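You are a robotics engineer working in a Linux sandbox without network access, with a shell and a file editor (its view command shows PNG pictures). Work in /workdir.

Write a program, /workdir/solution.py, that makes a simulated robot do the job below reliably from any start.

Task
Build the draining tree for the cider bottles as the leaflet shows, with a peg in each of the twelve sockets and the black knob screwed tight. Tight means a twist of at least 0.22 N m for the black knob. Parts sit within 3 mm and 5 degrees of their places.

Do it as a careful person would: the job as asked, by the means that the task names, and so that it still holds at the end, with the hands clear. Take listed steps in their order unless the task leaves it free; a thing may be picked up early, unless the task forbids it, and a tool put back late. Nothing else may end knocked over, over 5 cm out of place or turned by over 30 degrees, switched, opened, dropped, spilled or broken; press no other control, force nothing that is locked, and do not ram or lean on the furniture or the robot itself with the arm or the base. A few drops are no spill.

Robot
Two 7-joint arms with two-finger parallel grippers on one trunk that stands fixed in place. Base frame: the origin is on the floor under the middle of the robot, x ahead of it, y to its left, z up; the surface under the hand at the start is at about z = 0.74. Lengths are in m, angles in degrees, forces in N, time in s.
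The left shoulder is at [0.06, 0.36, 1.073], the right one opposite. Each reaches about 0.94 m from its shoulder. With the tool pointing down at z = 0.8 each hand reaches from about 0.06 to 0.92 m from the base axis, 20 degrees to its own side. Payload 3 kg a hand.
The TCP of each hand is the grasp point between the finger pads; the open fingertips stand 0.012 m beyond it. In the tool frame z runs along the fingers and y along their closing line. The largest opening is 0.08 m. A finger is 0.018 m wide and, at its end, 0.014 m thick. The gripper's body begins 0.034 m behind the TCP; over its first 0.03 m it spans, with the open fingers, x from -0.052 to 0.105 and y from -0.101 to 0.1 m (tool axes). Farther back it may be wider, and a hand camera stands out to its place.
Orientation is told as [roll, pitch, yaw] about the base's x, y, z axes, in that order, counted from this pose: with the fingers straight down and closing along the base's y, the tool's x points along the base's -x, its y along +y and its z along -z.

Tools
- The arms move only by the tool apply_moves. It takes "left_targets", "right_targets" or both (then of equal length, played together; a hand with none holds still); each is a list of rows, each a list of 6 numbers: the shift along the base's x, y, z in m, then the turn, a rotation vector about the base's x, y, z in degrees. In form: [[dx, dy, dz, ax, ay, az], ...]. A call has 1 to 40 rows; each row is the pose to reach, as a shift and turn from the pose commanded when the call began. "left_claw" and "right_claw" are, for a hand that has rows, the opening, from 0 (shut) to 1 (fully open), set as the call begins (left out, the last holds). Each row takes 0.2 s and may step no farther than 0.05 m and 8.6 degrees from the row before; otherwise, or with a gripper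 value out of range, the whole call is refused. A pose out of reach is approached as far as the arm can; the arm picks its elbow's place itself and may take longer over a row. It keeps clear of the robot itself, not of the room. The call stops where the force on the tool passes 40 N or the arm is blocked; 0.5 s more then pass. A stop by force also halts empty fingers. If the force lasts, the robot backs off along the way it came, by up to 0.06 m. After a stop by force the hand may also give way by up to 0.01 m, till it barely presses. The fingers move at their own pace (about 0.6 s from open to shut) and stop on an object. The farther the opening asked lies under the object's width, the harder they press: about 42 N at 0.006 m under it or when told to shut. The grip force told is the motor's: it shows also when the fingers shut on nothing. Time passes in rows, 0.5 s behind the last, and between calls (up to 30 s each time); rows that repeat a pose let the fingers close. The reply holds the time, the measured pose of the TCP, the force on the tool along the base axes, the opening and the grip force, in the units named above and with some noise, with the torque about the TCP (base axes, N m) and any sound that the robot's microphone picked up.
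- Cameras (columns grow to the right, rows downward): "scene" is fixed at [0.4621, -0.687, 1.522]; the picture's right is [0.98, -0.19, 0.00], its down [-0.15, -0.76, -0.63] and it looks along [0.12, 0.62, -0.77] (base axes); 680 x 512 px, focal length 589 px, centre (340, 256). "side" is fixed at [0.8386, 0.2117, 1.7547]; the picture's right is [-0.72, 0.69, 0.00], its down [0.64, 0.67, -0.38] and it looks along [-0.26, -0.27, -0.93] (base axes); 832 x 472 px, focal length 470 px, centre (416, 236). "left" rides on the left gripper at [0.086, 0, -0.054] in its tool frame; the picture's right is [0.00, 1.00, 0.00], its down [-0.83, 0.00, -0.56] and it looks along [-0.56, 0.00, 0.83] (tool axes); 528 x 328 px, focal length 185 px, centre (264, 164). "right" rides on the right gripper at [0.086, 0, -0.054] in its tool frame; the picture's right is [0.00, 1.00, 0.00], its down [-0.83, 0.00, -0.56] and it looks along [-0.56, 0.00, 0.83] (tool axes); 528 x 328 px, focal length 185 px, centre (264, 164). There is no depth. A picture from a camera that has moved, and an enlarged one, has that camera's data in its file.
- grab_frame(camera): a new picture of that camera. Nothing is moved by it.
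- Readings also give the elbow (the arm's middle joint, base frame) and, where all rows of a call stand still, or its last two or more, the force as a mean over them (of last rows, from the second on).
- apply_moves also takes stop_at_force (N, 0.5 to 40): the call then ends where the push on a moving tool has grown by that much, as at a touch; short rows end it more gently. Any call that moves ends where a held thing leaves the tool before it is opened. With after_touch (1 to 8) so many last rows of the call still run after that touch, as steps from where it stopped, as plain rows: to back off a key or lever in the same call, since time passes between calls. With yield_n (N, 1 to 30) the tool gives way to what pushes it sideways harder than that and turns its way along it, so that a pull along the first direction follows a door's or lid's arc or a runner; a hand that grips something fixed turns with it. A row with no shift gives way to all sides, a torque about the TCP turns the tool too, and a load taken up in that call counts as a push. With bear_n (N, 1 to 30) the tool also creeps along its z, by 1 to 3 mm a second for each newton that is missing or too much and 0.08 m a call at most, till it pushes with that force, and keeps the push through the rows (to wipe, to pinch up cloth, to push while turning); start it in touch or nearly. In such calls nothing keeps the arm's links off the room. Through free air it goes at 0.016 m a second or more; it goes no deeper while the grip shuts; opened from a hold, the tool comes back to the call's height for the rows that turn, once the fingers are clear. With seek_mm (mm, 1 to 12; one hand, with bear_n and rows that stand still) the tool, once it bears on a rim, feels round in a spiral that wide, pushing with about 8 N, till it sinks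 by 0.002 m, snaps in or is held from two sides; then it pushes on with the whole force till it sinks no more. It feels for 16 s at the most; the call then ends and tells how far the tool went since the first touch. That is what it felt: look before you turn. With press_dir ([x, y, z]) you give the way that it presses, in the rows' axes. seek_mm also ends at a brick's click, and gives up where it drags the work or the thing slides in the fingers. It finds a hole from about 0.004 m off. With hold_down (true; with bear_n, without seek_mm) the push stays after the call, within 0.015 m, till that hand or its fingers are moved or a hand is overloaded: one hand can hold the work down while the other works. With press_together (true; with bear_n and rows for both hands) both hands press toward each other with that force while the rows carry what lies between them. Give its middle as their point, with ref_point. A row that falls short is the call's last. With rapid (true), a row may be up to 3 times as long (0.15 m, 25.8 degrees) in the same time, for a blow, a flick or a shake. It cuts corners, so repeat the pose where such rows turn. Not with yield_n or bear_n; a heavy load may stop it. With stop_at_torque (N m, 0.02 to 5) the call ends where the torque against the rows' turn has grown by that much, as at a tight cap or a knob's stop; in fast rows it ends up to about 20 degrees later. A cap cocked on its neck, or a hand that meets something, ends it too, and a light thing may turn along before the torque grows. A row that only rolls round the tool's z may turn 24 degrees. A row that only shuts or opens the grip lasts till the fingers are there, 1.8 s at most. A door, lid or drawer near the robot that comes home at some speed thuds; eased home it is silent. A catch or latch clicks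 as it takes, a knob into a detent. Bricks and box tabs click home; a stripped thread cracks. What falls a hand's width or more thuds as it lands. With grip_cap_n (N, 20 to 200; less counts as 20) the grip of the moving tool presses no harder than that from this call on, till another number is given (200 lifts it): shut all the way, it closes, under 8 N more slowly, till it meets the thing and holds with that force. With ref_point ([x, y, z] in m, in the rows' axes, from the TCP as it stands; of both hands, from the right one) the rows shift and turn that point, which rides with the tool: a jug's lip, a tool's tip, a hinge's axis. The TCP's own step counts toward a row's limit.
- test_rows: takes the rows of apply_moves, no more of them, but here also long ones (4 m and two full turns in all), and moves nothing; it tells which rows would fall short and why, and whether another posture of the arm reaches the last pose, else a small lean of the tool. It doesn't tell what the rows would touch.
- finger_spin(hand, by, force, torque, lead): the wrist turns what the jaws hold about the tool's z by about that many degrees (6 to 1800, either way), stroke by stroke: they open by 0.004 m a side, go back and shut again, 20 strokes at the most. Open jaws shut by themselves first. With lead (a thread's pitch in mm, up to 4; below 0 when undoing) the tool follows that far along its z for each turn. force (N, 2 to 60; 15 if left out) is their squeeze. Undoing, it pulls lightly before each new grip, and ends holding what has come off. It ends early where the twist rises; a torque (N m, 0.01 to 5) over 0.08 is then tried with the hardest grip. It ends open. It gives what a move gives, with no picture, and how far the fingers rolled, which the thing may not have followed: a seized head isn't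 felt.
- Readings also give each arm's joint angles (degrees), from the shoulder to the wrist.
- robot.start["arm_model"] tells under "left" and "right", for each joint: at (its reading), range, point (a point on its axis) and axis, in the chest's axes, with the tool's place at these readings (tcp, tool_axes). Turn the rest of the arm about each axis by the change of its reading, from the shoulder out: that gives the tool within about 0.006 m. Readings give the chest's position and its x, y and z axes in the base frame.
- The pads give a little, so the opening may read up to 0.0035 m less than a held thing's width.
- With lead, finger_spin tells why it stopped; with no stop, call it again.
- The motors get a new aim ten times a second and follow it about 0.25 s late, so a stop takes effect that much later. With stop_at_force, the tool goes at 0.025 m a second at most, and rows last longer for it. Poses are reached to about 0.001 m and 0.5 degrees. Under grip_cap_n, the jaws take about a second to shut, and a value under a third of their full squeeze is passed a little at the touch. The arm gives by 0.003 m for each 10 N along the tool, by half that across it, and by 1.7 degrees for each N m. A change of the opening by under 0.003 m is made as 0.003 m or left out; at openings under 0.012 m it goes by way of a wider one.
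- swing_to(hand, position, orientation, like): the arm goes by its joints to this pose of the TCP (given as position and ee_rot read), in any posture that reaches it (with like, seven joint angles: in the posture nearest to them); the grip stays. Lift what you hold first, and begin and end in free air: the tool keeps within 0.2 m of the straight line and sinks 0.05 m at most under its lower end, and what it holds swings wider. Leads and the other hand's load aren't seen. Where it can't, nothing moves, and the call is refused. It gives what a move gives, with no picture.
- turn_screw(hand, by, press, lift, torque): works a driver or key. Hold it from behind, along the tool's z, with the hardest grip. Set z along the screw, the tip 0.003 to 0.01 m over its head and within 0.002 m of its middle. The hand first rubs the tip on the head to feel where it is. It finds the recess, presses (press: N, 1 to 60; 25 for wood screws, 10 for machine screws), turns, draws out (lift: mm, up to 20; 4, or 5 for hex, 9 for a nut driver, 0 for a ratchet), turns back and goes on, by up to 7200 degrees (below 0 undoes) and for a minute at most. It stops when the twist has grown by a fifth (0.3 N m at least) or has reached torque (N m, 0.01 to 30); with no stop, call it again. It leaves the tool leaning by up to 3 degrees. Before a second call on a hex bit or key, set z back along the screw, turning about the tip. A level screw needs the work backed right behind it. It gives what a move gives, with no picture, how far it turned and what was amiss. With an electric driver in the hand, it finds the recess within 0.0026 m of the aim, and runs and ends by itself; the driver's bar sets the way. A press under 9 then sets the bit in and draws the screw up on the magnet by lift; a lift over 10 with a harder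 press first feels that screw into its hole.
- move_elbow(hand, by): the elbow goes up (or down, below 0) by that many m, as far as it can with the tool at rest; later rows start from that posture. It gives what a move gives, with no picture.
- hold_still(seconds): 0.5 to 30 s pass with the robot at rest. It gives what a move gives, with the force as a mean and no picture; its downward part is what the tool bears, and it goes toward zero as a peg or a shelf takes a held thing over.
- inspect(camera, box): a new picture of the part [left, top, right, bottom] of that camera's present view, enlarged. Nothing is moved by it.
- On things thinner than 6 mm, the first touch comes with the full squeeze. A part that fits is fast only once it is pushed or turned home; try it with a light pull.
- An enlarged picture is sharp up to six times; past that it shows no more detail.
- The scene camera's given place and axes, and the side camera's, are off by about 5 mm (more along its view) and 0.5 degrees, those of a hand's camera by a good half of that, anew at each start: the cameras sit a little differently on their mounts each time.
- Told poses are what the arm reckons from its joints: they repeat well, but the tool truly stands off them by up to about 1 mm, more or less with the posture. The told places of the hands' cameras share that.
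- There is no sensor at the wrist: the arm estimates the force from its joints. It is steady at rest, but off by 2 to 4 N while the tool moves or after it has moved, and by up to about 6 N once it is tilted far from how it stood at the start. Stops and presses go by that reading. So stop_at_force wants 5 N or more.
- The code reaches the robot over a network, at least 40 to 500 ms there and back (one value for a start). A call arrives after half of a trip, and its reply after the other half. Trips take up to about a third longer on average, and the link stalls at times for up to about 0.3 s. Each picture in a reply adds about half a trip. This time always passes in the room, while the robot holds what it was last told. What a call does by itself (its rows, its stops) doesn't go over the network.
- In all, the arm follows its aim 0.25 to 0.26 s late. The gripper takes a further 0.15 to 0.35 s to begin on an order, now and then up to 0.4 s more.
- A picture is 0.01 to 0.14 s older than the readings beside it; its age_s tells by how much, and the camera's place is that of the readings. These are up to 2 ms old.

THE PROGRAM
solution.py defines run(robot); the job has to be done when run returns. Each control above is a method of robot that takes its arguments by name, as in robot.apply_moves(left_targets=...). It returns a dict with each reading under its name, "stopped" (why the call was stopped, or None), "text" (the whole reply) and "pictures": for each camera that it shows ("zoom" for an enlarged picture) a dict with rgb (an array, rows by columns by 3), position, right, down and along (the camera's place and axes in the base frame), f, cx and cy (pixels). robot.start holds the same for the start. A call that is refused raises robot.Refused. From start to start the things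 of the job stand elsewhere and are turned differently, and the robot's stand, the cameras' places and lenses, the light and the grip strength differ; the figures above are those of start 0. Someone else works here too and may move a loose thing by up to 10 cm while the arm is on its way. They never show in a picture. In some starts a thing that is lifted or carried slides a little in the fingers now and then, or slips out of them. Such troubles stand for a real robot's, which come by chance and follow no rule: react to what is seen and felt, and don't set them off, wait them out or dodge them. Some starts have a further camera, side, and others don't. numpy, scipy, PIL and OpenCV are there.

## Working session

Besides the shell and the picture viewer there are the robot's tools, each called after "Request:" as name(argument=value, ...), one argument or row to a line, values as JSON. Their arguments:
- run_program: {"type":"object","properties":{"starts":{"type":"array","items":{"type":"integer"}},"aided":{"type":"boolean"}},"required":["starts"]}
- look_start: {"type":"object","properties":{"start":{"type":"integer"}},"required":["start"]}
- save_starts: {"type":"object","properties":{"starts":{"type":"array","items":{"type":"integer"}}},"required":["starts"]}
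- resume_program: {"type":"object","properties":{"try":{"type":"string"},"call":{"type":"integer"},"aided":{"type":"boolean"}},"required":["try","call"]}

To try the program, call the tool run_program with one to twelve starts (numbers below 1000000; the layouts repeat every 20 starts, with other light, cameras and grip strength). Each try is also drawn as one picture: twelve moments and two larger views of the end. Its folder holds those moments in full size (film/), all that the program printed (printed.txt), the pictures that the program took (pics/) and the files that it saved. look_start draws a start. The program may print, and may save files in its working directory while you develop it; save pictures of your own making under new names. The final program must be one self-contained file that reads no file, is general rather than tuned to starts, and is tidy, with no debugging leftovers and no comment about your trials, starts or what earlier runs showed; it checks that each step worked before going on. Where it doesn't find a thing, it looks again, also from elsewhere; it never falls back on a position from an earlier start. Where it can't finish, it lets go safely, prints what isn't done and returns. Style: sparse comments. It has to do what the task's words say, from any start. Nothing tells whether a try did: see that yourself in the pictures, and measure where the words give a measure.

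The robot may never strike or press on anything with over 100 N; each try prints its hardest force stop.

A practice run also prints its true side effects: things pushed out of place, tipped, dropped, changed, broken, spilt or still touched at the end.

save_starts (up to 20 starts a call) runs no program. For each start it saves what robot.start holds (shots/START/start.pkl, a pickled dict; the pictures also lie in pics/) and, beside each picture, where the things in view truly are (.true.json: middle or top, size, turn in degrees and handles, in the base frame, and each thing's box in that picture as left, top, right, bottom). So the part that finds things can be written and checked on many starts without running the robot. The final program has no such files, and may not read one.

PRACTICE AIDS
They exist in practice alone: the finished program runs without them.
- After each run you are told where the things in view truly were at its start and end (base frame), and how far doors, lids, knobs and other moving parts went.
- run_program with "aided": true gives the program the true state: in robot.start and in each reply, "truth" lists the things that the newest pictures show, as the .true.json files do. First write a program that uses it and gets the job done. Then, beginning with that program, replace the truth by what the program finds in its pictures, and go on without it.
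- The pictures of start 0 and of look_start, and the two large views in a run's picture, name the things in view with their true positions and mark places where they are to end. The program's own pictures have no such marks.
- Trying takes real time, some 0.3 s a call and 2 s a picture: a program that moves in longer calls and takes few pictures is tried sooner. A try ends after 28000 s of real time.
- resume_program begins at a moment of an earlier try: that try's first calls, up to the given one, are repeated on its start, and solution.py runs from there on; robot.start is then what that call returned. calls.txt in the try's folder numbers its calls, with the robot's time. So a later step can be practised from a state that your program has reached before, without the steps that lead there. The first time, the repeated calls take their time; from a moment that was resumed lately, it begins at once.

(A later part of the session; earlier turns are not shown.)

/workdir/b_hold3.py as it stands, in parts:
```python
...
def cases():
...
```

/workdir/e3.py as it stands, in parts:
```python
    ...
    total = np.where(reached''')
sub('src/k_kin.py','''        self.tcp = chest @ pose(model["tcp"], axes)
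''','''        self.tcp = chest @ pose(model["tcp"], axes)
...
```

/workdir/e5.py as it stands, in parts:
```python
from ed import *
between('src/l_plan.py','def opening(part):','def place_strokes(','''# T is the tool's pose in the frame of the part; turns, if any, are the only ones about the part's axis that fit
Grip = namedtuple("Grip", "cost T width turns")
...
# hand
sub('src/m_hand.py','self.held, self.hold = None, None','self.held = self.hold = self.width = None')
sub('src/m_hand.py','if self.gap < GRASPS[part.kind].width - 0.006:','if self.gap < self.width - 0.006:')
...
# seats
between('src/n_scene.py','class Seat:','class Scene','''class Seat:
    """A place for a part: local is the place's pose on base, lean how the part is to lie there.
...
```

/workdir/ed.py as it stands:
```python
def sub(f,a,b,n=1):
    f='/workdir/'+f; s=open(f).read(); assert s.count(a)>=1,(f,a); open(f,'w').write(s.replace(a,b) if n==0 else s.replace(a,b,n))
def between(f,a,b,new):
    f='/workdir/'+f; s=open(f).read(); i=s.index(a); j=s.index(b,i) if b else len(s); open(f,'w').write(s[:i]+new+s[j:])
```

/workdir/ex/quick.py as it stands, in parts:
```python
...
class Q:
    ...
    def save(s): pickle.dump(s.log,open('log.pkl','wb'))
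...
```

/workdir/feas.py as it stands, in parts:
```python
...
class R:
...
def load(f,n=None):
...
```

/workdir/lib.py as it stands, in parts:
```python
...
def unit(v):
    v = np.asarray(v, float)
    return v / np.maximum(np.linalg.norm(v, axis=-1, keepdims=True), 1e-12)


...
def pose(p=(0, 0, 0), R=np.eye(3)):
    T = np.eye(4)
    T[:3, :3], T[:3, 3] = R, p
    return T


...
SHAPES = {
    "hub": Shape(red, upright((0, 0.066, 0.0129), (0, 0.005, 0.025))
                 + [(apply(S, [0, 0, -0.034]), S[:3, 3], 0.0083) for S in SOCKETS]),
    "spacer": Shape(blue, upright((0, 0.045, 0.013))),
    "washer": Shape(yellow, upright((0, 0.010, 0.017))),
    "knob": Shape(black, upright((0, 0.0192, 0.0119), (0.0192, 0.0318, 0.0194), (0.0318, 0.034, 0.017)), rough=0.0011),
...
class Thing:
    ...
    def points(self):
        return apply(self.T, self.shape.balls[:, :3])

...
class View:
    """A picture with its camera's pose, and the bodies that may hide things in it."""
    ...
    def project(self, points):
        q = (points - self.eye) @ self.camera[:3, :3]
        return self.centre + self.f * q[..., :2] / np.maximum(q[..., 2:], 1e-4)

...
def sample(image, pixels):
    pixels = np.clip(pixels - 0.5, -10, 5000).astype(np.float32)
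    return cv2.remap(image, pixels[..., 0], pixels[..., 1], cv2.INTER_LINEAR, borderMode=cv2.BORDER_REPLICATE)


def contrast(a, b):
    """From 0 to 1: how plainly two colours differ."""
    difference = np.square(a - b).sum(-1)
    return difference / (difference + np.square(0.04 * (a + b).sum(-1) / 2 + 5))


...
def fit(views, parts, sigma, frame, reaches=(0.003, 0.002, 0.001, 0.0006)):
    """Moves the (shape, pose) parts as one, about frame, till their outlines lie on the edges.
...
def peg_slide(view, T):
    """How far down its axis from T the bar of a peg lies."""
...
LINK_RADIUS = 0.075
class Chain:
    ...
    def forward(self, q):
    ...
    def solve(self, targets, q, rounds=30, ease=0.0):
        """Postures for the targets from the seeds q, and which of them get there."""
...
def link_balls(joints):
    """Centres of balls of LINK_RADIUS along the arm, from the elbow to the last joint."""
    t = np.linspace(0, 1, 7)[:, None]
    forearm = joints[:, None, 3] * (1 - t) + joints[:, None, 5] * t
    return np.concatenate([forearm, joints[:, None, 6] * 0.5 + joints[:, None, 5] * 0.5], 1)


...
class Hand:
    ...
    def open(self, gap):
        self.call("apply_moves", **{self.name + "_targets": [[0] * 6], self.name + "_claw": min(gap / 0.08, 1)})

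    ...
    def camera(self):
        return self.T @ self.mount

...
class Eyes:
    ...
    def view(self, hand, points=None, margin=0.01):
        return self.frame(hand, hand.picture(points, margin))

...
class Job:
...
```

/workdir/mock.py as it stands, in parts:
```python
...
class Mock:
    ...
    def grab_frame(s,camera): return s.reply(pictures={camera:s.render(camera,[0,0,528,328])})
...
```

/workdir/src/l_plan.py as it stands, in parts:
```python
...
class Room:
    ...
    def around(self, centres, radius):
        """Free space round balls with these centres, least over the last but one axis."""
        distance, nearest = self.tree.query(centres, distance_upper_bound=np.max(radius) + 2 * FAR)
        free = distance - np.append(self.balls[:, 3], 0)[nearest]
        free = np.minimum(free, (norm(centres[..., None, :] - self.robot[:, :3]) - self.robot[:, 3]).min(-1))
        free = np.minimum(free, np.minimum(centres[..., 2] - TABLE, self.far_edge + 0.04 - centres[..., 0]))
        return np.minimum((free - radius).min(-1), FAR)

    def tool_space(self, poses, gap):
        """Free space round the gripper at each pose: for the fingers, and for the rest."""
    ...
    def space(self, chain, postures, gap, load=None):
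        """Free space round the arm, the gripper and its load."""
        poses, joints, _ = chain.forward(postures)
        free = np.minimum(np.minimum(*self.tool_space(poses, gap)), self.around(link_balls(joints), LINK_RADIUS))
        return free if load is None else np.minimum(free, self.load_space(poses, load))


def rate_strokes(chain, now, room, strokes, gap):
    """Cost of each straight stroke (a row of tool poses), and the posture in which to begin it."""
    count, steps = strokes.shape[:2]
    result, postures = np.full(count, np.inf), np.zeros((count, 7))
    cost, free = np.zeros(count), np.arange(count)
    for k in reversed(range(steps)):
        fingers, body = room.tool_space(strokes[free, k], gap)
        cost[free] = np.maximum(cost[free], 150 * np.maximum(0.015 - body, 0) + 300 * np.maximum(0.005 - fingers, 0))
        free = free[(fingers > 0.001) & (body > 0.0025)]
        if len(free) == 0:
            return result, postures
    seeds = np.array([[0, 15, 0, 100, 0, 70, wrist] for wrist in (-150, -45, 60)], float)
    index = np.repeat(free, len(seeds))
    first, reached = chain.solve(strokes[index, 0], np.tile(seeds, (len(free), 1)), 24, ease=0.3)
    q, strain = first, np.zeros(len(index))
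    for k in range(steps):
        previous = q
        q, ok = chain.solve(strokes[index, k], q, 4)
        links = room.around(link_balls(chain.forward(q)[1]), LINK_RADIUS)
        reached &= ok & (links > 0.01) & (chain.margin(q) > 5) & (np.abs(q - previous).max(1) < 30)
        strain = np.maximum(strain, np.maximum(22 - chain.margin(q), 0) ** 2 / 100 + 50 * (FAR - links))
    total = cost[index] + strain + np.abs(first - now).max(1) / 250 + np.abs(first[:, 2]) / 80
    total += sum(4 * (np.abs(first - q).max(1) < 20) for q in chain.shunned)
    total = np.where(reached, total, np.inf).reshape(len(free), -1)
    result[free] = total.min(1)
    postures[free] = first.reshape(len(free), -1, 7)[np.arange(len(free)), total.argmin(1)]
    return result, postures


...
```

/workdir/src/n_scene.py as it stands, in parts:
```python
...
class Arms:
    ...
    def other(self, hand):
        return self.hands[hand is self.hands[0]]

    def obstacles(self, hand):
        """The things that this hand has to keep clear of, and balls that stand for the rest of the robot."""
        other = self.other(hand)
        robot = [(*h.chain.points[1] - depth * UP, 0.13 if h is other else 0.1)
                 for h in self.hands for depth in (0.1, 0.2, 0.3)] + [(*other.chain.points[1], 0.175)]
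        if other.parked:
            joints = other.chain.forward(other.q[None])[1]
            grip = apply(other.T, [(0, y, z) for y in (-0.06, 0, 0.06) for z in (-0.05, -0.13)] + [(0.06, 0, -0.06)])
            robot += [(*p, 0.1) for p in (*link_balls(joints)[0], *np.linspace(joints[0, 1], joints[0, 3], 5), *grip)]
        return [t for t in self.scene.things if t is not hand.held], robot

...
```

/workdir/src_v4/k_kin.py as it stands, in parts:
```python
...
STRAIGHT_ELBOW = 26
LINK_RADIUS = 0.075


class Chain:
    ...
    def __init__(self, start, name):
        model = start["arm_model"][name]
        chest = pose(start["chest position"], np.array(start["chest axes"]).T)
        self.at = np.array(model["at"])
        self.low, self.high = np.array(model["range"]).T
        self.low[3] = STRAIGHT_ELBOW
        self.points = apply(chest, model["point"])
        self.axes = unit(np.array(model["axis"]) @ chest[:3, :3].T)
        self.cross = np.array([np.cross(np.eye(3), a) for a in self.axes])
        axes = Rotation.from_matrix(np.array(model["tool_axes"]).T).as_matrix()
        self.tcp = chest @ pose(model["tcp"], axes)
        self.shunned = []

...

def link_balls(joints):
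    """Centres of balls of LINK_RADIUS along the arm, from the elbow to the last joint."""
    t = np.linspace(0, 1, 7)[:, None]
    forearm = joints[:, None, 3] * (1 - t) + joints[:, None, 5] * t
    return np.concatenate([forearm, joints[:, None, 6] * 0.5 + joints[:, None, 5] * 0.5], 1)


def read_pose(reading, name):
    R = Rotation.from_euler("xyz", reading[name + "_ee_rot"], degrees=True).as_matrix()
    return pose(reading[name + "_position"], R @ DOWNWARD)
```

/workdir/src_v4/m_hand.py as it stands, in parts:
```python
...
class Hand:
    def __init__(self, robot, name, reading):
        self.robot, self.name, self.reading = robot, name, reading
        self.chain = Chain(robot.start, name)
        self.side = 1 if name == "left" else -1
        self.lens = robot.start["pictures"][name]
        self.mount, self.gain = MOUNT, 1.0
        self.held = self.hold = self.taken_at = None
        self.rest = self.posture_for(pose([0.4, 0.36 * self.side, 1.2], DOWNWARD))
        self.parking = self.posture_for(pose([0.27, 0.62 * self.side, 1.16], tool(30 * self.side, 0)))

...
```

View /workdir/v1.png

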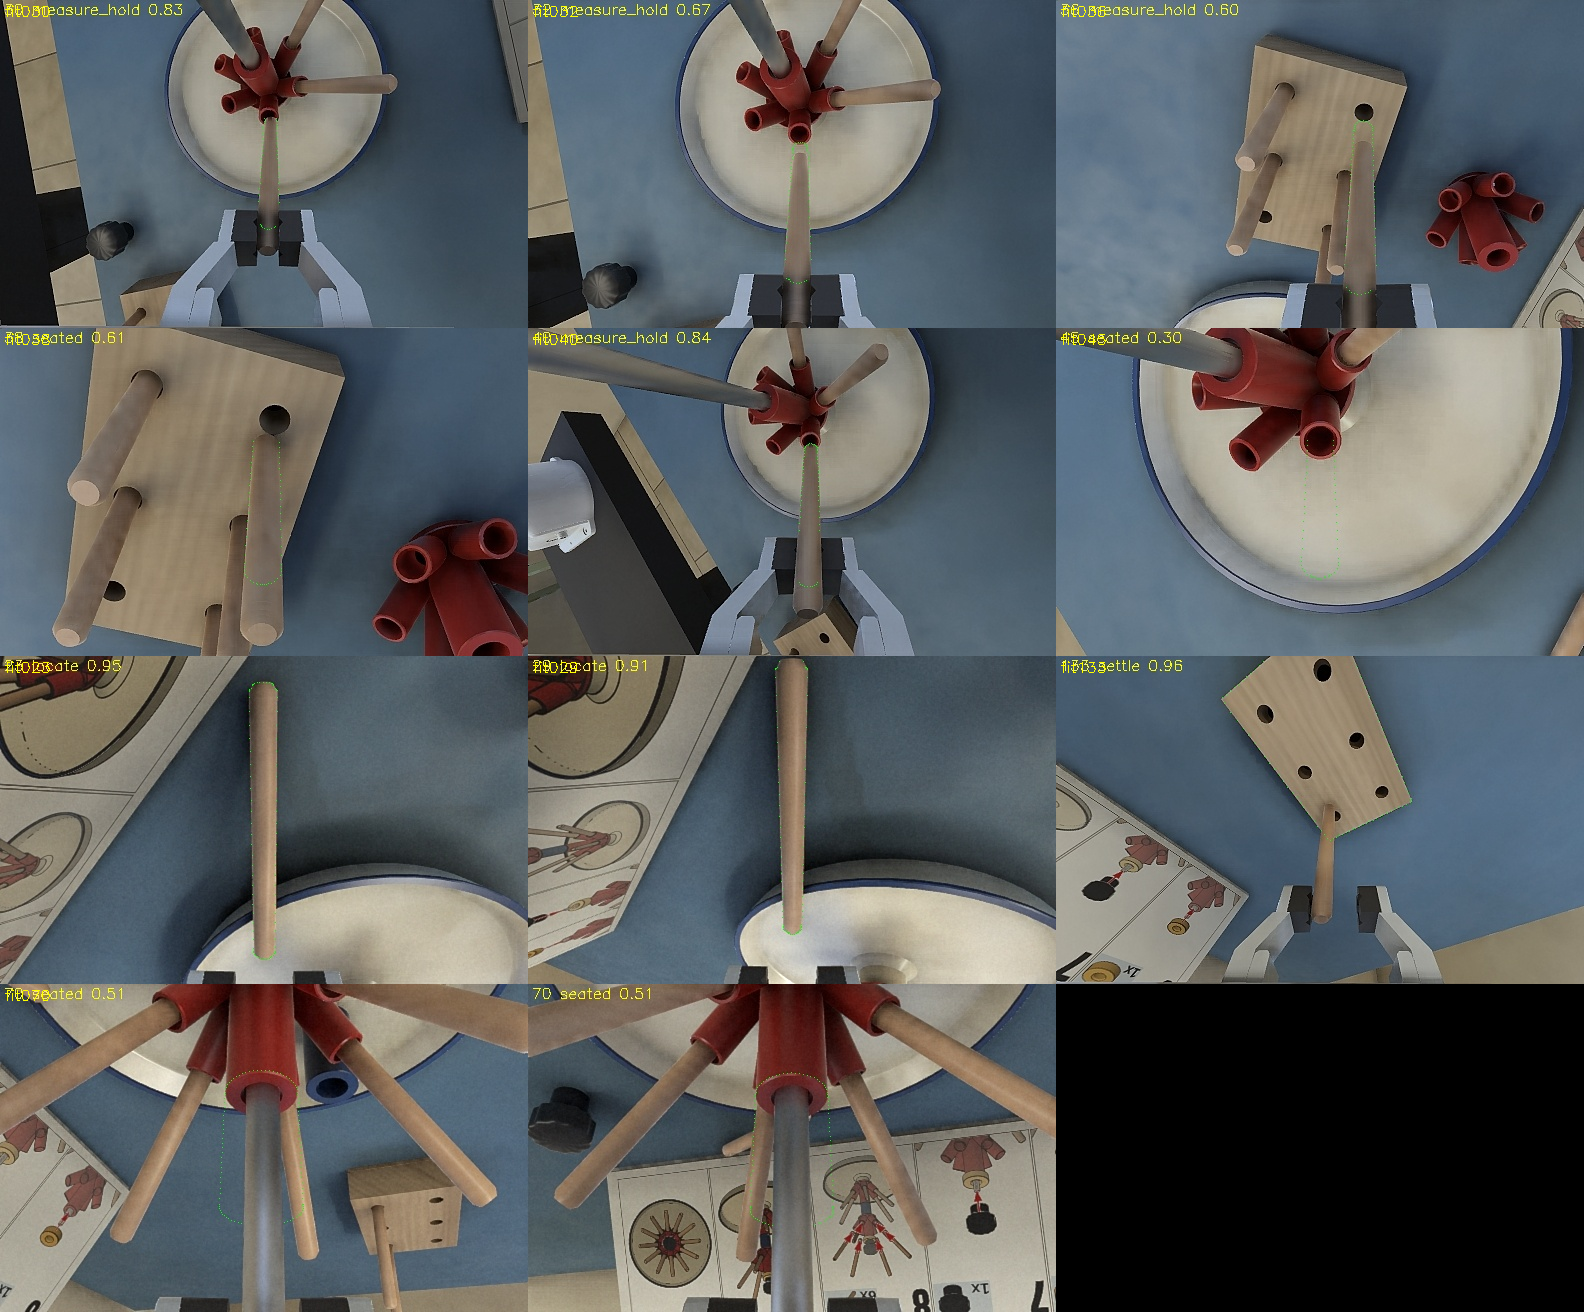

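```bash
cd /workdir && sed -n '85,89p' runs/027_start17/calls.txt; cat > solution.py <<'E'
import numpy as np, cv2
def run(robot):
    print(robot.start['text'][:900])
    for c in ('scene','side'):
        try: robot.grab_frame(camera=c)
        except robot.Refused as e: print(e)
E
```

```text
85 145.3 s apply_moves
86 145.5 s inspect
87 147.2 s apply_moves
88 148.5 s apply_moves
89 152.0 s swing_to
```

Request:
resume_program(
  try="runs/027_start17",
  call=89,
)

```text
start 17: the program ran to its end; ended at 153 s after 2 calls; force stops 0; side effects: none; picture: runs/028_start17/film.png
truly, at the start (base frame, m): enamel drip dish middle [0.621, 0.054, 0.856], turned 78.0 degrees; six-socket hub middle [0.344, 0.196, 0.773], turned 44.0 degrees; tree peg middle [0.537, 0.403, 0.799], turned -88.0 degrees; tree peg middle [0.539, 0.355, 0.799], turned -88.0 degrees; tree peg middle [0.541, 0.307, 0.799], turned -88.0 degrees; tree peg middle [0.585, 0.405, 0.799], turned -88.0 degrees; tree peg middle [0.587, 0.357, 0.799], turned -88.0 degrees; tree peg middle [0.589, 0.309, 0.799], turned -88.0 degrees; six-socket hub middle [0.645, -0.311, 0.773], turned -158.0 degrees; tree peg middle [0.377, -0.095, 0.799], turned -95.0 degrees; tree peg middle [0.373, -0.143, 0.799], turned -95.0 degrees; tree peg middle [0.369, -0.191, 0.799], turned -95.0 degrees; tree peg middle [0.425, -0.1, 0.799], turned -95.0 degrees; tree peg middle [0.421, -0.147, 0.799], turned -95.0 degrees; tree peg middle [0.416, -0.195, 0.799], turned -95.0 degrees; blue spacer middle [0.415, 0.317, 0.762], turned -28.0 degrees
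truly, at the end (base frame, m): enamel drip dish middle [0.621, 0.054, 0.856], turned 78.0 degrees; six-socket hub middle [0.622, 0.055, 0.803], turned 91.0 degrees; tree peg middle [0.537, 0.403, 0.799], turned -88.0 degrees; tree peg middle [0.539, 0.355, 0.799], turned -88.0 degrees; tree peg middle [0.749, -0.002, 0.759], turned -107.0 degrees; tree peg middle [0.585, 0.405, 0.799], turned -88.0 degrees; tree peg middle [0.587, 0.357, 0.799], turned -88.0 degrees; tree peg middle [0.589, 0.309, 0.799], turned -88.0 degrees; six-socket hub middle [0.645, -0.311, 0.773], turned -158.0 degrees; tree peg middle [0.377, -0.095, 0.799], turned -95.0 degrees; tree peg middle [0.373, -0.143, 0.799], turned -95.0 degrees; tree peg middle [0.369, -0.191, 0.799], turned -95.0 degrees; tree peg middle [0.425, -0.1, 0.799], turned -95.0 degrees; tree peg middle [0.421, -0.147, 0.799], turned -95.0 degrees; tree peg middle [0.416, -0.195, 0.799], turned -95.0 degrees; blue spacer middle [0.415, 0.317, 0.762], turned -28.0 degrees
time_s: 152.0
left_position: [0.2701, 0.6201, 1.1599]
left_ee_rot: [-0.1, 0.0, 30.0]
left_ft_force: [1.1, -1.8, -1.8]
left_wrist_torque: [0.22, 0.11, -0.05]
left_finger_gap: 0.0397
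left_grasp_force: 0.0
left_joint angles: [-42.1, -41.6, -7.0, 143.0, -4.6, 78.5, -16.4]
left_elbow: [-0.0569, 0.2679, 1.3638]
right_position: [0.6297, -0.2599, 1.1496]
right_ee_rot: [-0.1, 28.0, 0.0]
right_ft_force: [0.3, 0.9, 2.5]
right_wrist_torque: [0.28, 0.07, 0.04]
right_finger_gap: 0.019
right_grasp_force: 0.0
right_joint angles: [10.1, 24.6, -2.4, 70.6, 4.9, 112.6, 8.4]
right_elbow: [0.2641, -0.3268, 1.3259]
chest position: [-0.0, -0.0001, 1.0729]
chest axes: [[1.0, -0.0001, -0.0001], [0.0001, 1.0, 0.0001], [0.0001, -0.0001, 1.0]]
hardest press of base, trunk or arm so far: 54 N
stops so far: 1
```

```bash
cd /workdir && sed -i 's/\[:900\]/[:330]/' solution.py; grep -h 'hardest press' runs/0*/printed.txt | sort | uniq -c | head; tail -3 runs/026_start45/printed.txt
```

```text
      1 hardest press of base, trunk or arm so far: 54 N
the arm didn't get where it was sent; trying again
```

Request:
resume_program(
  try="runs/027_start17",
  call=87,
)

```text
start 17: the program ran to its end; ended at 148 s after 2 calls; force stops 0; side effects: bt dish is still touched; picture: runs/029_start17/film.png
truly, at the start (base frame, m): enamel drip dish middle [0.621, 0.054, 0.856], turned 78.0 degrees; six-socket hub middle [0.344, 0.196, 0.773], turned 44.0 degrees; tree peg middle [0.537, 0.403, 0.799], turned -88.0 degrees; tree peg middle [0.539, 0.355, 0.799], turned -88.0 degrees; tree peg middle [0.541, 0.307, 0.799], turned -88.0 degrees; tree peg middle [0.585, 0.405, 0.799], turned -88.0 degrees; tree peg middle [0.587, 0.357, 0.799], turned -88.0 degrees; tree peg middle [0.589, 0.309, 0.799], turned -88.0 degrees; six-socket hub middle [0.645, -0.311, 0.773], turned -158.0 degrees; tree peg middle [0.377, -0.095, 0.799], turned -95.0 degrees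; tree peg middle [0.373, -0.143, 0.799], turned -95.0 degrees; tree peg middle [0.369, -0.191, 0.799], turned -95.0 degrees; tree peg middle [0.425, -0.1, 0.799], turned -95.0 degrees; tree peg middle [0.421, -0.147, 0.799], turned -95.0 degrees; tree peg middle [0.416, -0.195, 0.799], turned -95.0 degrees; blue spacer middle [0.415, 0.317, 0.762], turned -28.0 degrees
truly, at the end (base frame, m): enamel drip dish middle [0.621, 0.054, 0.856], turned 78.0 degrees; six-socket hub middle [0.622, 0.055, 0.803], turned 91.0 degrees; tree peg middle [0.537, 0.403, 0.799], turned -88.0 degrees; tree peg middle [0.539, 0.355, 0.799], turned -88.0 degrees; tree peg middle [0.749, -0.002, 0.759], turned -107.0 degrees; tree peg middle [0.585, 0.405, 0.799], turned -88.0 degrees; tree peg middle [0.587, 0.357, 0.799], turned -88.0 degrees; tree peg middle [0.589, 0.309, 0.799], turned -88.0 degrees; six-socket hub middle [0.645, -0.311, 0.773], turned -158.0 degrees; tree peg middle [0.377, -0.095, 0.799], turned -95.0 degrees; tree peg middle [0.373, -0.143, 0.799], turned -95.0 degrees; tree peg middle [0.369, -0.191, 0.799], turned -95.0 degrees; tree peg middle [0.425, -0.1, 0.799], turned -95.0 degrees; tree peg middle [0.421, -0.147, 0.799], turned -95.0 degrees; tree peg middle [0.416, -0.195, 0.799], turned -95.0 degrees; blue spacer middle [0.415, 0.317, 0.762], turned -28.0 degrees
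time_s: 147.2
left_position: [0.2698, 0.6202, 1.16]
left_ee_rot: [-0.1, 0.0, 30.0]
left_ft_force: [0.8, -0.6, -1.3]
left_wrist_torque: [0.02, -0.04, -0.05]
left_finger_gap: 0.0397
left_grasp_force: 0.0
left_joint angles: [-42.1, -41.5, -7.0, 143.0, -4.6, 78.5, -16.4]
left_elbow: [-0.0569, 0.2679, 1.3638]
right_position: [0.7329,
```

```bash
cd /workdir && ls runs/029_start17/pics; python3 - <<'E'
from PIL import Image
import glob
fs=sorted(glob.glob('/workdir/runs/029_start17/pics/*.png'))[-2:]
ims=[Image.open(f) for f in fs]; c=Image.new('RGB',(sum(i.width for i in ims),max(i.height for i in ims))); x=0
for i in ims: c.paste(i,(x,0)); x+=i.width
c.save('/workdir/v1.png')
E
```

```text
109_scene.json
109_scene.png
110_side.json
110_side.png
```

View /workdir/v1.png

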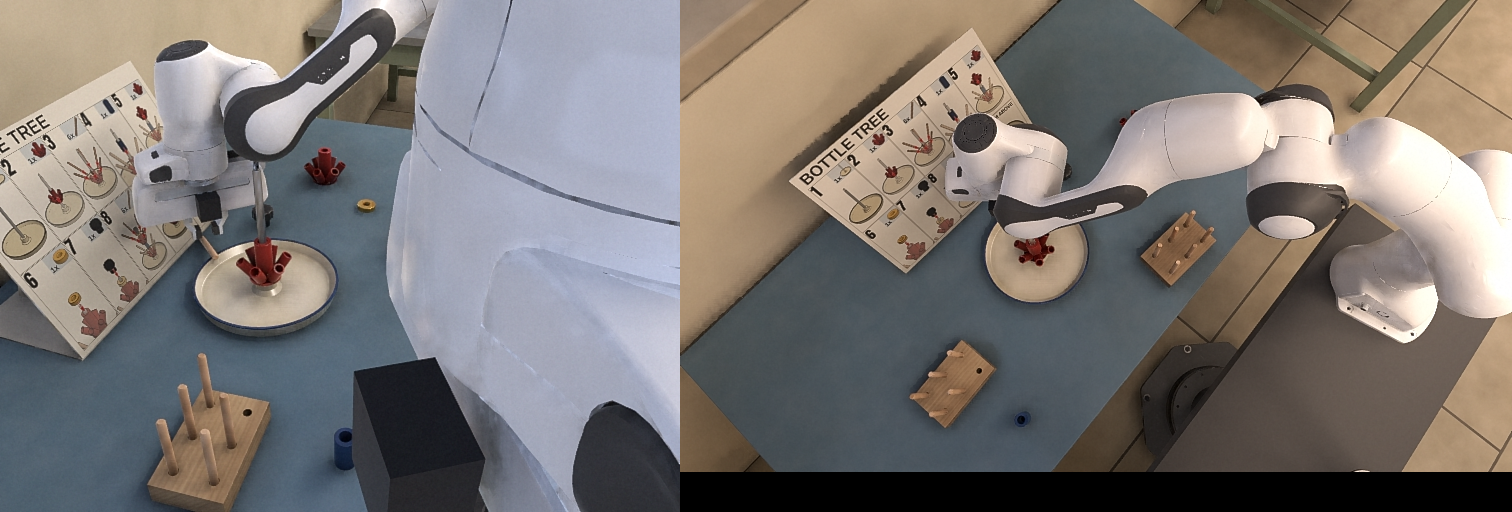

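```bash
cd /workdir && export OMP_NUM_THREADS=1 OPENBLAS_NUM_THREADS=1 && ls shots | tr '\n' ' '; cat > t21.py <<'E'
from feas import *
import bench,json,cv2
job=Job(R(17)); h=job.hands[1]
ims=[]
G=bench.load('runs/027_start17/fit023.pkl')['views'][0].blockers[0].T; G[:3,3]=[0.7328,0.022,0.8157]
q=h.chain.solve(G[None],[[26,53,5,63,-4,64,-100]],20)[0]; T,J,A=h.chain.forward(q); J,A=J[0],A[0]
print(q,J*1000,A[4:],sep='\n'); top=np.array([0.621,0.054,0.972]); d=top-J[5]; print('rod in link5',d@A[5],d@A[4],d@np.cross(A[5],A[4]))
for n in('109_scene','110_side'):
    c=json.load(open(f'runs/029_start17/pics/{n}.json')); im=cv2.imread(f'runs/029_start17/pics/{n}.png')
    v=View(dict(c,rgb=im),pose(c['position'],np.array([c['right'],c['down'],c['along']]).T))
    for p in link_balls(J[None],*([A[None]] if link_balls.__code__.co_argcount>1 else []))[0]: cv2.circle(im,tuple(v.project(p).astype(int).tolist()),int(v.f*LINK_RADIUS/((p-v.eye)@v.camera[:3,2])),(0,255,0),1)
    ims.append(im[:420,:620])
cv2.imwrite('v1.png',np.hstack(ims))
for hh in job.hands:
    T,J,A=hh.chain.forward(np.array([[0,15,0,100,0,70,0.]])); print(hh.name,J[0,5],A[0,5])
E
python3 t21.py
```

```text
0 1 10 11 12 13 14 15 16 17 18 19 2 3 4 5 6 7 8 9 [[ 26.53  61.06   4.88  60.69  -4.21  58.56 -99.92]]
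[[  59.76 -360.02 1072.9 ]
 [  59.76 -360.02 1072.9 ]
 [ 307.24 -236.58 1225.81]
 [ 339.66 -212.54 1153.89]
 [ 659.11  -25.3  1022.89]
 [ 659.11  -25.3  1022.89]
 [ 733.64   21.14  915.69]]
[[ 0.73  0.45 -0.52]
 [-0.52  0.86  0.01]
 [-0.01  0.01 -1.  ]]
rod in link5 0.08696535819008876 0.03426598588870335 0.03991464212164562
left [0.6  0.36 1.27] [0. 1. 0.]
right [ 0.6  -0.36  1.27] [0. 1. 0.]
```

```bash
cd /workdir && export OMP_NUM_THREADS=1 OPENBLAS_NUM_THREADS=1 && python3 - <<'E'
from ed import *
f='src/k_kin.py'
between(f,'def link_balls(','def read_pose','''def link_balls(joints, axes):
    """Centres of balls of LINK_RADIUS from the elbow to the last joint. The forearm bulges to one side of the wrist."""
    forearm = np.linspace(joints[:, 3], joints[:, 5], 7, axis=1)
    bulge = forearm[:, 3:] + np.array([0.035, 0.045, 0.055, 0.06])[:, None] * axes[:, None, 5]
    return np.concatenate([forearm, bulge, joints[:, 5:].mean(1, keepdims=True)], 1)


''')
f='src/l_plan.py'
sub(f,'''        poses, joints, _ = chain.forward(postures)
        free = np.minimum(np.minimum(*self.tool_space(poses, gap)), self.around(link_balls(joints), LINK_RADIUS))''','''        poses, *links = chain.forward(postures)
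        free = np.minimum(np.minimum(*self.tool_space(poses, gap)), self.around(link_balls(*links), LINK_RADIUS))''')
sub(f,'link_balls(chain.forward(q)[1])','link_balls(*chain.forward(q)[1:])')
f='src/n_scene.py'
sub(f,'''            joints = other.chain.forward(other.q[None])[1]
''','''            _, joints, axes = other.chain.forward(other.q[None])
            arm = [*link_balls(joints, axes)[0], *np.linspace(joints[0, 1], joints[0, 3], 5)]
''')
sub(f,'(*link_balls(joints)[0], *np.linspace(joints[0, 1], joints[0, 3], 5), *grip)','(*arm, *grip)')
E
./mk.sh; cat >> t21.py <<'E'
st=pickle.load(open('shots/0/start.pkl','rb')); job=Job(R(0)); row=[]
for n in('scene','side'):
    c=st['pictures'][n]; im=np.ascontiguousarray(c['rgb'][:,:,::-1]); v=View(c,pose(c['position'],np.array([c['right'],c['down'],c['along']]).T))
    for hh in job.hands:
        for p in link_balls(*hh.chain.forward(hh.q[None])[1:])[0]:
            z=(p-v.eye)@v.camera[:3,2]
            if z>0.15: cv2.circle(im,tuple(v.project(p).astype(int).tolist()),int(v.f*LINK_RADIUS/z),(0,255,0),1)
    row.append(im[:420,:620] if n=='scene' else im[:420,200:820])
cv2.imwrite('v1.png',cv2.resize(np.vstack([np.hstack(ims),np.hstack(row)]),None,fx=0.8,fy=0.8))
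E
python3 t21.py >/dev/null
```

```text
(no output)
```

View /workdir/v1.png

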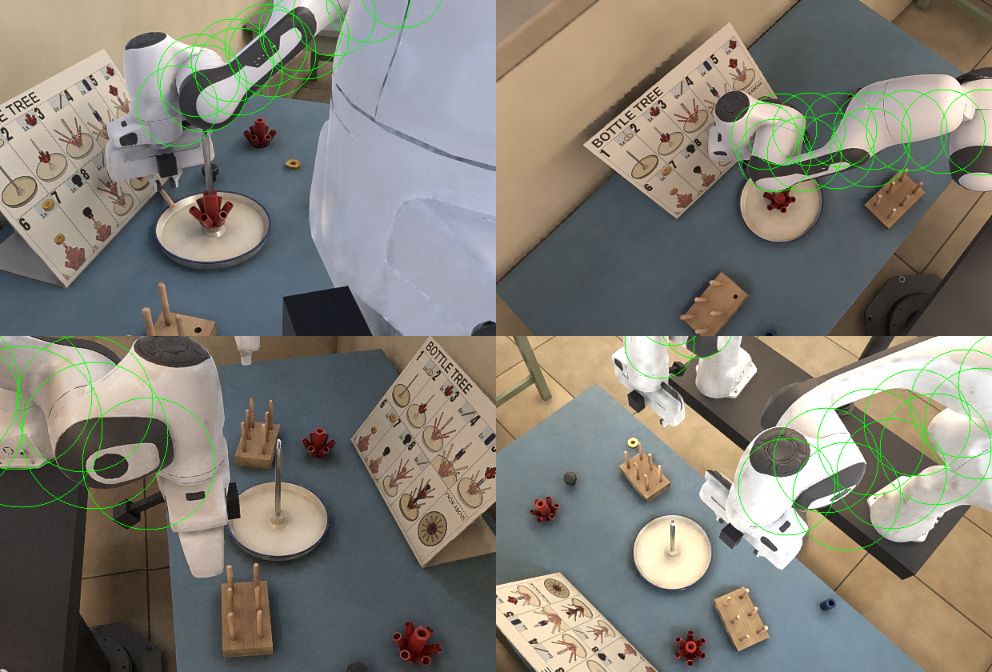

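```bash
cd /workdir && export OMP_NUM_THREADS=1 OPENBLAS_NUM_THREADS=1 && python3 - <<'E'
from ed import *
f='src/k_kin.py'
between(f,'\n\ndef link_balls(','def read_pose','''
    def links(self, q):
        """Centres of balls of LINK_RADIUS from the elbow to the last joint."""
        _, joints, axes = self.forward(q)
        forearm = np.linspace(joints[:, 3], joints[:, 5], 7, axis=1)
        bulge = forearm[:, 3:] - self.side * FOREARM_BULGE[:, None] * axes[:, None, 5]
        return np.concatenate([forearm, bulge, joints[:, 5:].mean(1, keepdims=True)], 1)


''')
sub(f,'LINK_RADIUS = 0.075\n','LINK_RADIUS = 0.075\nFOREARM_BULGE = np.array([0.035, 0.045, 0.055, 0.06])\n')
sub(f,'''        self.at = np.array(model["at"])
''','''        self.side, self.at = 1 if name == "left" else -1, np.array(model["at"])
''')
f='src/l_plan.py'
sub(f,'''        poses, *links = chain.forward(postures)
        free = np.minimum(np.minimum(*self.tool_space(poses, gap)), self.around(link_balls(*links), LINK_RADIUS))''','''        poses = chain.forward(postures)[0]
        free = np.minimum(np.minimum(*self.tool_space(poses, gap)), self.around(chain.links(postures), LINK_RADIUS))''')
sub(f,'link_balls(*chain.forward(q)[1:])','chain.links(q)')
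f='src/n_scene.py'
sub(f,'''            _, joints, axes = other.chain.forward(other.q[None])
            arm = [*link_balls(joints, axes)[0], *np.linspace(joints[0, 1], joints[0, 3], 5)]
''','''            forearm = other.chain.links(other.q[None])[0]
''')
sub(f,'(*arm, *grip)','(*np.linspace(other.chain.points[1], forearm[0], 5), *forearm, *grip)')
sub('src/m_hand.py','self.side = 1 if name == "left" else -1','self.side = self.chain.side')
E
./mk.sh; cat > b_hold6.py <<'E'
from b_hold3 import *
def tip(view,T,th=0.6,start=-0.012):
    s=np.arange(start,0.032,0.0005); axis=T[:3,2]; near=unit(np.cross(np.cross(axis,view.eye-T[:3,3]),axis))
    P=T[:3,3]-s[:,None]*axis+0.004*near; px=view.project(P); d=unit(px[-1]-px[0]); n=d[::-1]*[1,-1]
    a,b=(sum(sample(view.smooth,(px+k*d+j*n)[None])[0] for j in(-1,0,1))/3 for k in(-2,2))
    c=contrast(a,b); return s,c
if __name__=='__main__':
    R=[]
    for f,left in cases():
        d=load(f); v=d['views'][0]; T0=d['Ts'][0]; old=-(inv(T0)@d['T'])[2,3]; H=inv(inv(d['frame'])@T0)
        M,sh=fit([v],[(SHAPES['peg'],T0)],[0.0015,0.0004,0.0015,0.3,1.5,0.3],d['frame']); T=M@T0; k=-(inv(T0)@T)[2,3]
        s,c=tip(v,T); R.append(dict(f=f,left=left,old=old,h=H[2,3],s=s+k,c=c,bar=peg_slide(v,T)+k,share=sh))
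    pickle.dump(R,open('hold6.pkl','wb'))
E
timeout 570 python3 b_hold6.py; cat > b_hold7.py <<'E'
import pickle,numpy as np
np.set_printoptions(precision=1,suppress=True,linewidth=200)
R=pickle.load(open('hold6.pkl','rb'))
def est(r,th):
    c=r['c']; k=np.flatnonzero((c[1:-1]>th)&(c[1:-1]>=c[2:])&(c[1:-1]>=c[:-2])); return r['s'][k[0]+1] if len(k) else np.nan
true=np.array([r['old']+r['left']/1000 if -10<r['left']<10 else np.nan for r in R])
for th in(0.3,0.5,0.6,0.7,0.8):
    N=np.array([est(r,th) for r in R]); E=(N-true)*1000; print(th,np.isnan(N).sum(),np.nanpercentile(E,[0,1,5,50,95,99,100]),(E<-4).sum(),(E>4).sum(),len(E))
for r,t in zip(R,true):
    n=est(r,0.5)
    if not abs(n)<0.004 or r['bar']>0.005 or r['old']>0.004: print(r['f'][5:-4],f"h {r['h']*1000:.0f} true {t*1000:.1f} old {r['old']*1000:.1f} tip {n*1000:.1f} bar {r['bar']*1000:.0f}")
E
python3 b_hold7.py
```

```text
0.3 2 [-12.4 -11.3  -9.9  -0.9   6.    7.8  11.3] 92 38 439
0.5 3 [-12.4 -10.   -5.3  -0.4   7.1   9.1  14.7] 27 69 439
0.6 3 [-12.4 -10.   -2.3  -0.3   7.3   9.4  14.7] 15 80 439
0.7 3 [-10.   -3.5  -1.9  -0.1   7.4  10.8  15.7] 4 94 439
0.8 5 [-10.   -3.5  -1.8   0.1   8.6  12.9  18.9] 4 123 439
019_start2/fit016 h 88 true 0.2 old -0.6 tip 1.4 bar 18
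019_start3/fit019 h 88 true -0.4 old 0.0 tip 7.0 bar 0
019_start5/fit016 h 88 true -0.2 old 0.1 tip 11.1 bar 0
019_start5/fit019 h 88 true -0.1 old -0.3 tip 8.1 bar -0
019_start6/fit016 h 88 true 0.1 old 0.0 tip 6.4 bar -0
019_start6/fit019 h 87 true 0.0 old -0.2 tip 6.9 bar 0
020_start1/fit059 h 88 true 0.1 old -0.3 tip -9.8 bar -0
020_start1/fit067 h 88 true 0.1 old 0.1 tip 6.1 bar 0
020_start37/fit018 h 88 true -0.2 old -0.3 tip 9.2 bar 1
020_start37/fit022 h 88 true nan old 17.8 tip 14.7 bar 11
020_start37/fit033 h 88 true -0.7 old -0.3 tip 5.1 bar -0
020_start37/fit079 h 88 true 1.0 old -0.1 tip -5.6 bar 2
020_start39/fit026 h 87 true 0.2 old 0.2 tip 5.6 bar 0
020_start39/fit059 h 87 true 0.1 old -0.2 tip -10.8 bar -0
020_start39/fit071 h 88 true 0.6 old 0.0 tip 4.5 bar 0
020_start4/fit063 h 88 true -0.7 old 0.5 tip 4.6 bar 1
020_start4/fit067 h 88 true -0.3 old -0.1 tip 5.5 bar 0
020_start43/fit024 h 87 true -0.5 old -0.0 tip 5.9 bar -0
020_start8/fit018 h 88 true -0.4 old -0.2 tip 6.8 bar -0
020_start8/fit036 h 87 true -0.1 old -0.1 tip 5.5 bar -0
020_start8/fit068 h 88 true 0.7 old -0.3 tip 6.2 bar -0
020_start8/fit072 h 89 true -0.0 old -0.3 tip 8.2 bar -0
020_start8/fit076 h 88 true -0.4 old -0.6 tip 5.0 bar -1
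020_start8/fit080 h 87 true 0.7 old -0.0 tip 4.6 bar 0
021_start11/fit018 h 88 true nan old 0.0 tip 19.0 bar -0
021_start6/fit047 h 88 true 0.1 old 0.2 tip 7.1 bar 0
021_start6/fit054 h 88 true -0.3 old -0.1 tip 8.3 bar -0
021_start7/fit034 h 88 true -0.3 old 0.2 tip 7.1 bar 0
021_start9/fit035 h 88 true -0.7 old 0.1 tip 5.5 bar -0
025_start0/fit024 h 88 true -0.3 old -0.5 tip 6.4 bar -1
025_start0/fit035 h 87 true 0.9 old 0.5 tip 5.1 bar 1
025_start0/fit039 h 88 true nan old 15.0 tip 9.2 bar 9
025_start0/fit051 h 88 true -0.1 old -0.2 tip -8.9 bar -0
025_start0/fit080 h 88 true 0.6 old -0.3 tip -11.8 bar -0
025_start10/fit018 h 88 true -0.3 old -0.0 tip 4.8 bar -0
025_start10/fit049 h 87 true -0.0 old 0.5 tip 4.3 bar 0
025_start10/fit077 h 89 true -0.2 old -0.3 tip -10.3 bar -0
025_start10/fit082 h 88 true -0.6 old -0.0 tip 5.3 bar -0
025_start11/fit033 h 88 true -0.7 old -0.3 tip 5.7 bar -0
025_start11/fit038 h 87 true 0.7 old -0.1 tip -5.2 bar -0
025_start11/fit082 h 88 true 0.9 old 0.3 tip nan bar 0
025_start12/fit123 h 88 true nan old 8.1 tip 6.9 bar 5
025_start2/fit025 h 87 true 0.4 old -1.1 tip -0.6 bar 12
025_start2/fit047 h 88 true -0.1 old -0.4 tip -10.1 bar 0
025_start3/fit024 h 89 true -0.0 old 0.3 tip 7.2 bar 0
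025_start5/fit043 h 87 true 0.5 old -0.1 tip 7.8 bar 7
025_start6/fit033 h 88 true nan old 15.0 tip 10.5 bar 12
025_start6/fit035 h 103 true 0.4 old -0.1 tip 6.1 bar 0
025_start7/fit029 h 89 true -0.2 old -0.2 tip 4.7 bar -0
025_start7/fit034 h 87 true -0.3 old 0.6 tip 5.0 bar 2
025_start7/fit039 h 87 true 0.6 old 0.4 tip 6.3 bar 0
025_start7/fit052 h 87 true nan old 5.3 tip 0.2 bar 0
025_start7/fit071 h 89 true nan old -0.4 tip 0.0 bar 30
025_start7/fit084 h 89 true 0.2 old 0.3 tip 3.2 bar 9
025_start9/fit035 h 88 true -0.3 old 0.0 tip 7.4 bar -0
025_start9/fit045 h 88 true -0.9 old -0.1 tip -7.2 bar -0
025_start9/fit097 h 87 true -0.3 old 0.2 tip 6.6 bar 0
025_start9/fit102 h 88 true nan old 13.9 tip 12.2 bar 16
025_start9/fit109 h 88 true nan old 12.9 tip 10.7 bar 15
026_start44/fit018 h 88 true -0.2 old -0.1 tip 6.0 bar -0
026_start44/fit028 h 88 true -1.0 old 0.8 tip 7.8 bar 2
026_start44/fit033 h 88 true 0.0 old 0.3 tip 7.9 bar 0
026_start45/fit037 h 89 true -0.0 old 0.3 tip -4.7 bar 0
026_start45/fit042 h 88 true -0.9 old -0.2 tip 4.3 bar -0
026_start45/fit071 h 88 true -0.2 old -0.7 tip -10.2 bar -1
026_start45/fit075 h 88 true 0.3 old -0.4 tip 4.4 bar -0
026_start46/fit018 h 88 true -0.2 old 0.1 tip -4.9 bar 1
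026_start46/fit071 h 88 true -0.1 old -0.0 tip -5.5 bar 1
026_start47/fit018 h 88 true -0.5 old 0.2 tip 6.6 bar 0
026_start47/fit033 h 88 true nan old 11.5 tip 0.8 bar -0
026_start47/fit035 h 99 true nan old -0.4 tip 5.7 bar -0
026_start47/fit037 h 99 true nan old 24.8 tip 4.4 bar -1
026_start47/fit041 h 127 true nan old -0.2 tip nan bar -0
026_start47/fit080 h 88 true -0.2 old 0.5 tip -7.5 bar 1
026_start47/fit084 h 88 true 0.1 old -0.2 tip 14.8 bar -0
026_start48/fit038 h 88 true -0.6 old -0.1 tip 4.4 bar 1
026_start49/fit038 h 87 true -0.6 old -0.2 tip 5.8 bar -0
026_start49/fit066 h 87 true nan old 18.1 tip -4.4 bar 18
026_start49/fit088 h 88 true 0.9 old 0.5 tip -4.0 bar 2
026_start50/fit018 h 88 true 0.3 old 0.1 tip -4.4 bar 0
026_start50/fit068 h 87 true -0.3 old 0.0 tip -10.0 bar 0
026_start50/fit077 h 87 true -0.2 old -0.1 tip -5.6 bar -0
026_start51/fit043 h 88 true -0.2 old 0.1 tip -7.9 bar 0
026_start52/fit030 h 88 true 0.5 old -0.0 tip 4.5 bar -0
026_start52/fit037 h 88 true -0.7 old -0.1 tip 5.9 bar -0
026_start53/fit043 h 89 true 0.1 old -0.3 tip 4.2 bar -0
026_start53/fit072 h 88 true nan old 13.1 tip 13.5 bar 13
026_start53/fit094 h 88 true nan old 8.6 tip 1.3 bar -0
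027_start1/fit023 h 88 true 0.0 old 0.1 tip 7.6 bar 0
027_start1/fit028 h 87 true 0.2 old 0.0 tip 5.1 bar 0
027_start1/fit033 h 87 true -0.2 old 0.0 tip 6.0 bar 0
027_start13/fit018 h 88 true 0.2 old -0.5 tip -9.5 bar 2
027_start13/fit028 h 87 true -0.0 old -0.1 tip 5.4 bar 1
027_start15/fit034 h 88 true -0.3 old 0.8 tip 6.8 bar 1
027_start15/fit039 h 89 true -0.8 old 0.2 tip 8.3 bar 0
027_start15/fit078 h 87 true 0.2 old 0.1 tip -10.7 bar -0
027_start15/fit087 h 88 true 0.8 old -0.8 tip -5.8 bar -1
027_start16/fit025 h 88 true -0.3 old 0.5 tip -6.0 bar 1
027_start16/fit030 h 88 true nan old 30.2 tip 15.6 bar 30
027_start16/fit032 h 118 true nan old 7.7 tip -1.0 bar 7
027_start16/fit040 h 88 true nan old 16.2 tip 10.6 bar 16
027_start16/fit042 h 105 true nan old -0.3 tip -1.3 bar 10
027_start16/fit065 h 88 true -0.7 old 0.3 tip -1.2 bar 30
027_start16/fit114 h 88 true 0.6 old 1.3 tip 1.3 bar 7
027_start16/fit119 h 88 true 0.3 old 0.7 tip -0.4 bar 31
027_start17/fit042 h 88 true -0.1 old -0.0 tip 5.5 bar -0
027_start17/fit057 h 88 true 0.4 old 0.0 tip -9.0 bar 2
027_start18/fit043 h 88 true -0.2 old -0.1 tip 4.4 bar 4
027_start19/fit028 h 88 true -0.6 old -0.1 tip 5.4 bar -0
027_start19/fit033 h 88 true -1.2 old 0.1 tip 6.7 bar 0
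027_start19/fit082 h 88 true -0.3 old 0.1 tip 5.6 bar 0
027_start19/fit092 h 88 true 1.6 old 0.5 tip 10.5 bar 0
027_start19/fit102 h 88 true 1.9 old -0.4 tip 7.6 bar -0
027_start3/fit047 h 99 true nan old 12.3 tip 7.5 bar 12
027_start3/fit048 h 110 true -2.7 old 0.3 tip nan bar 0
027_start3/fit088 h 88 true 0.2 old 0.2 tip 6.2 bar 0
027_start4/fit029 h 100 true -1.0 old 0.1 tip 0.1 bar 16
027_start4/fit045 h 88 true 0.7 old 0.5 tip 6.0 bar 1
027_start4/fit089 h 88 true 0.5 old -0.6 tip -8.1 bar -1
027_start4/fit104 h 88 true 0.4 old -0.2 tip -4.8 bar -0
```

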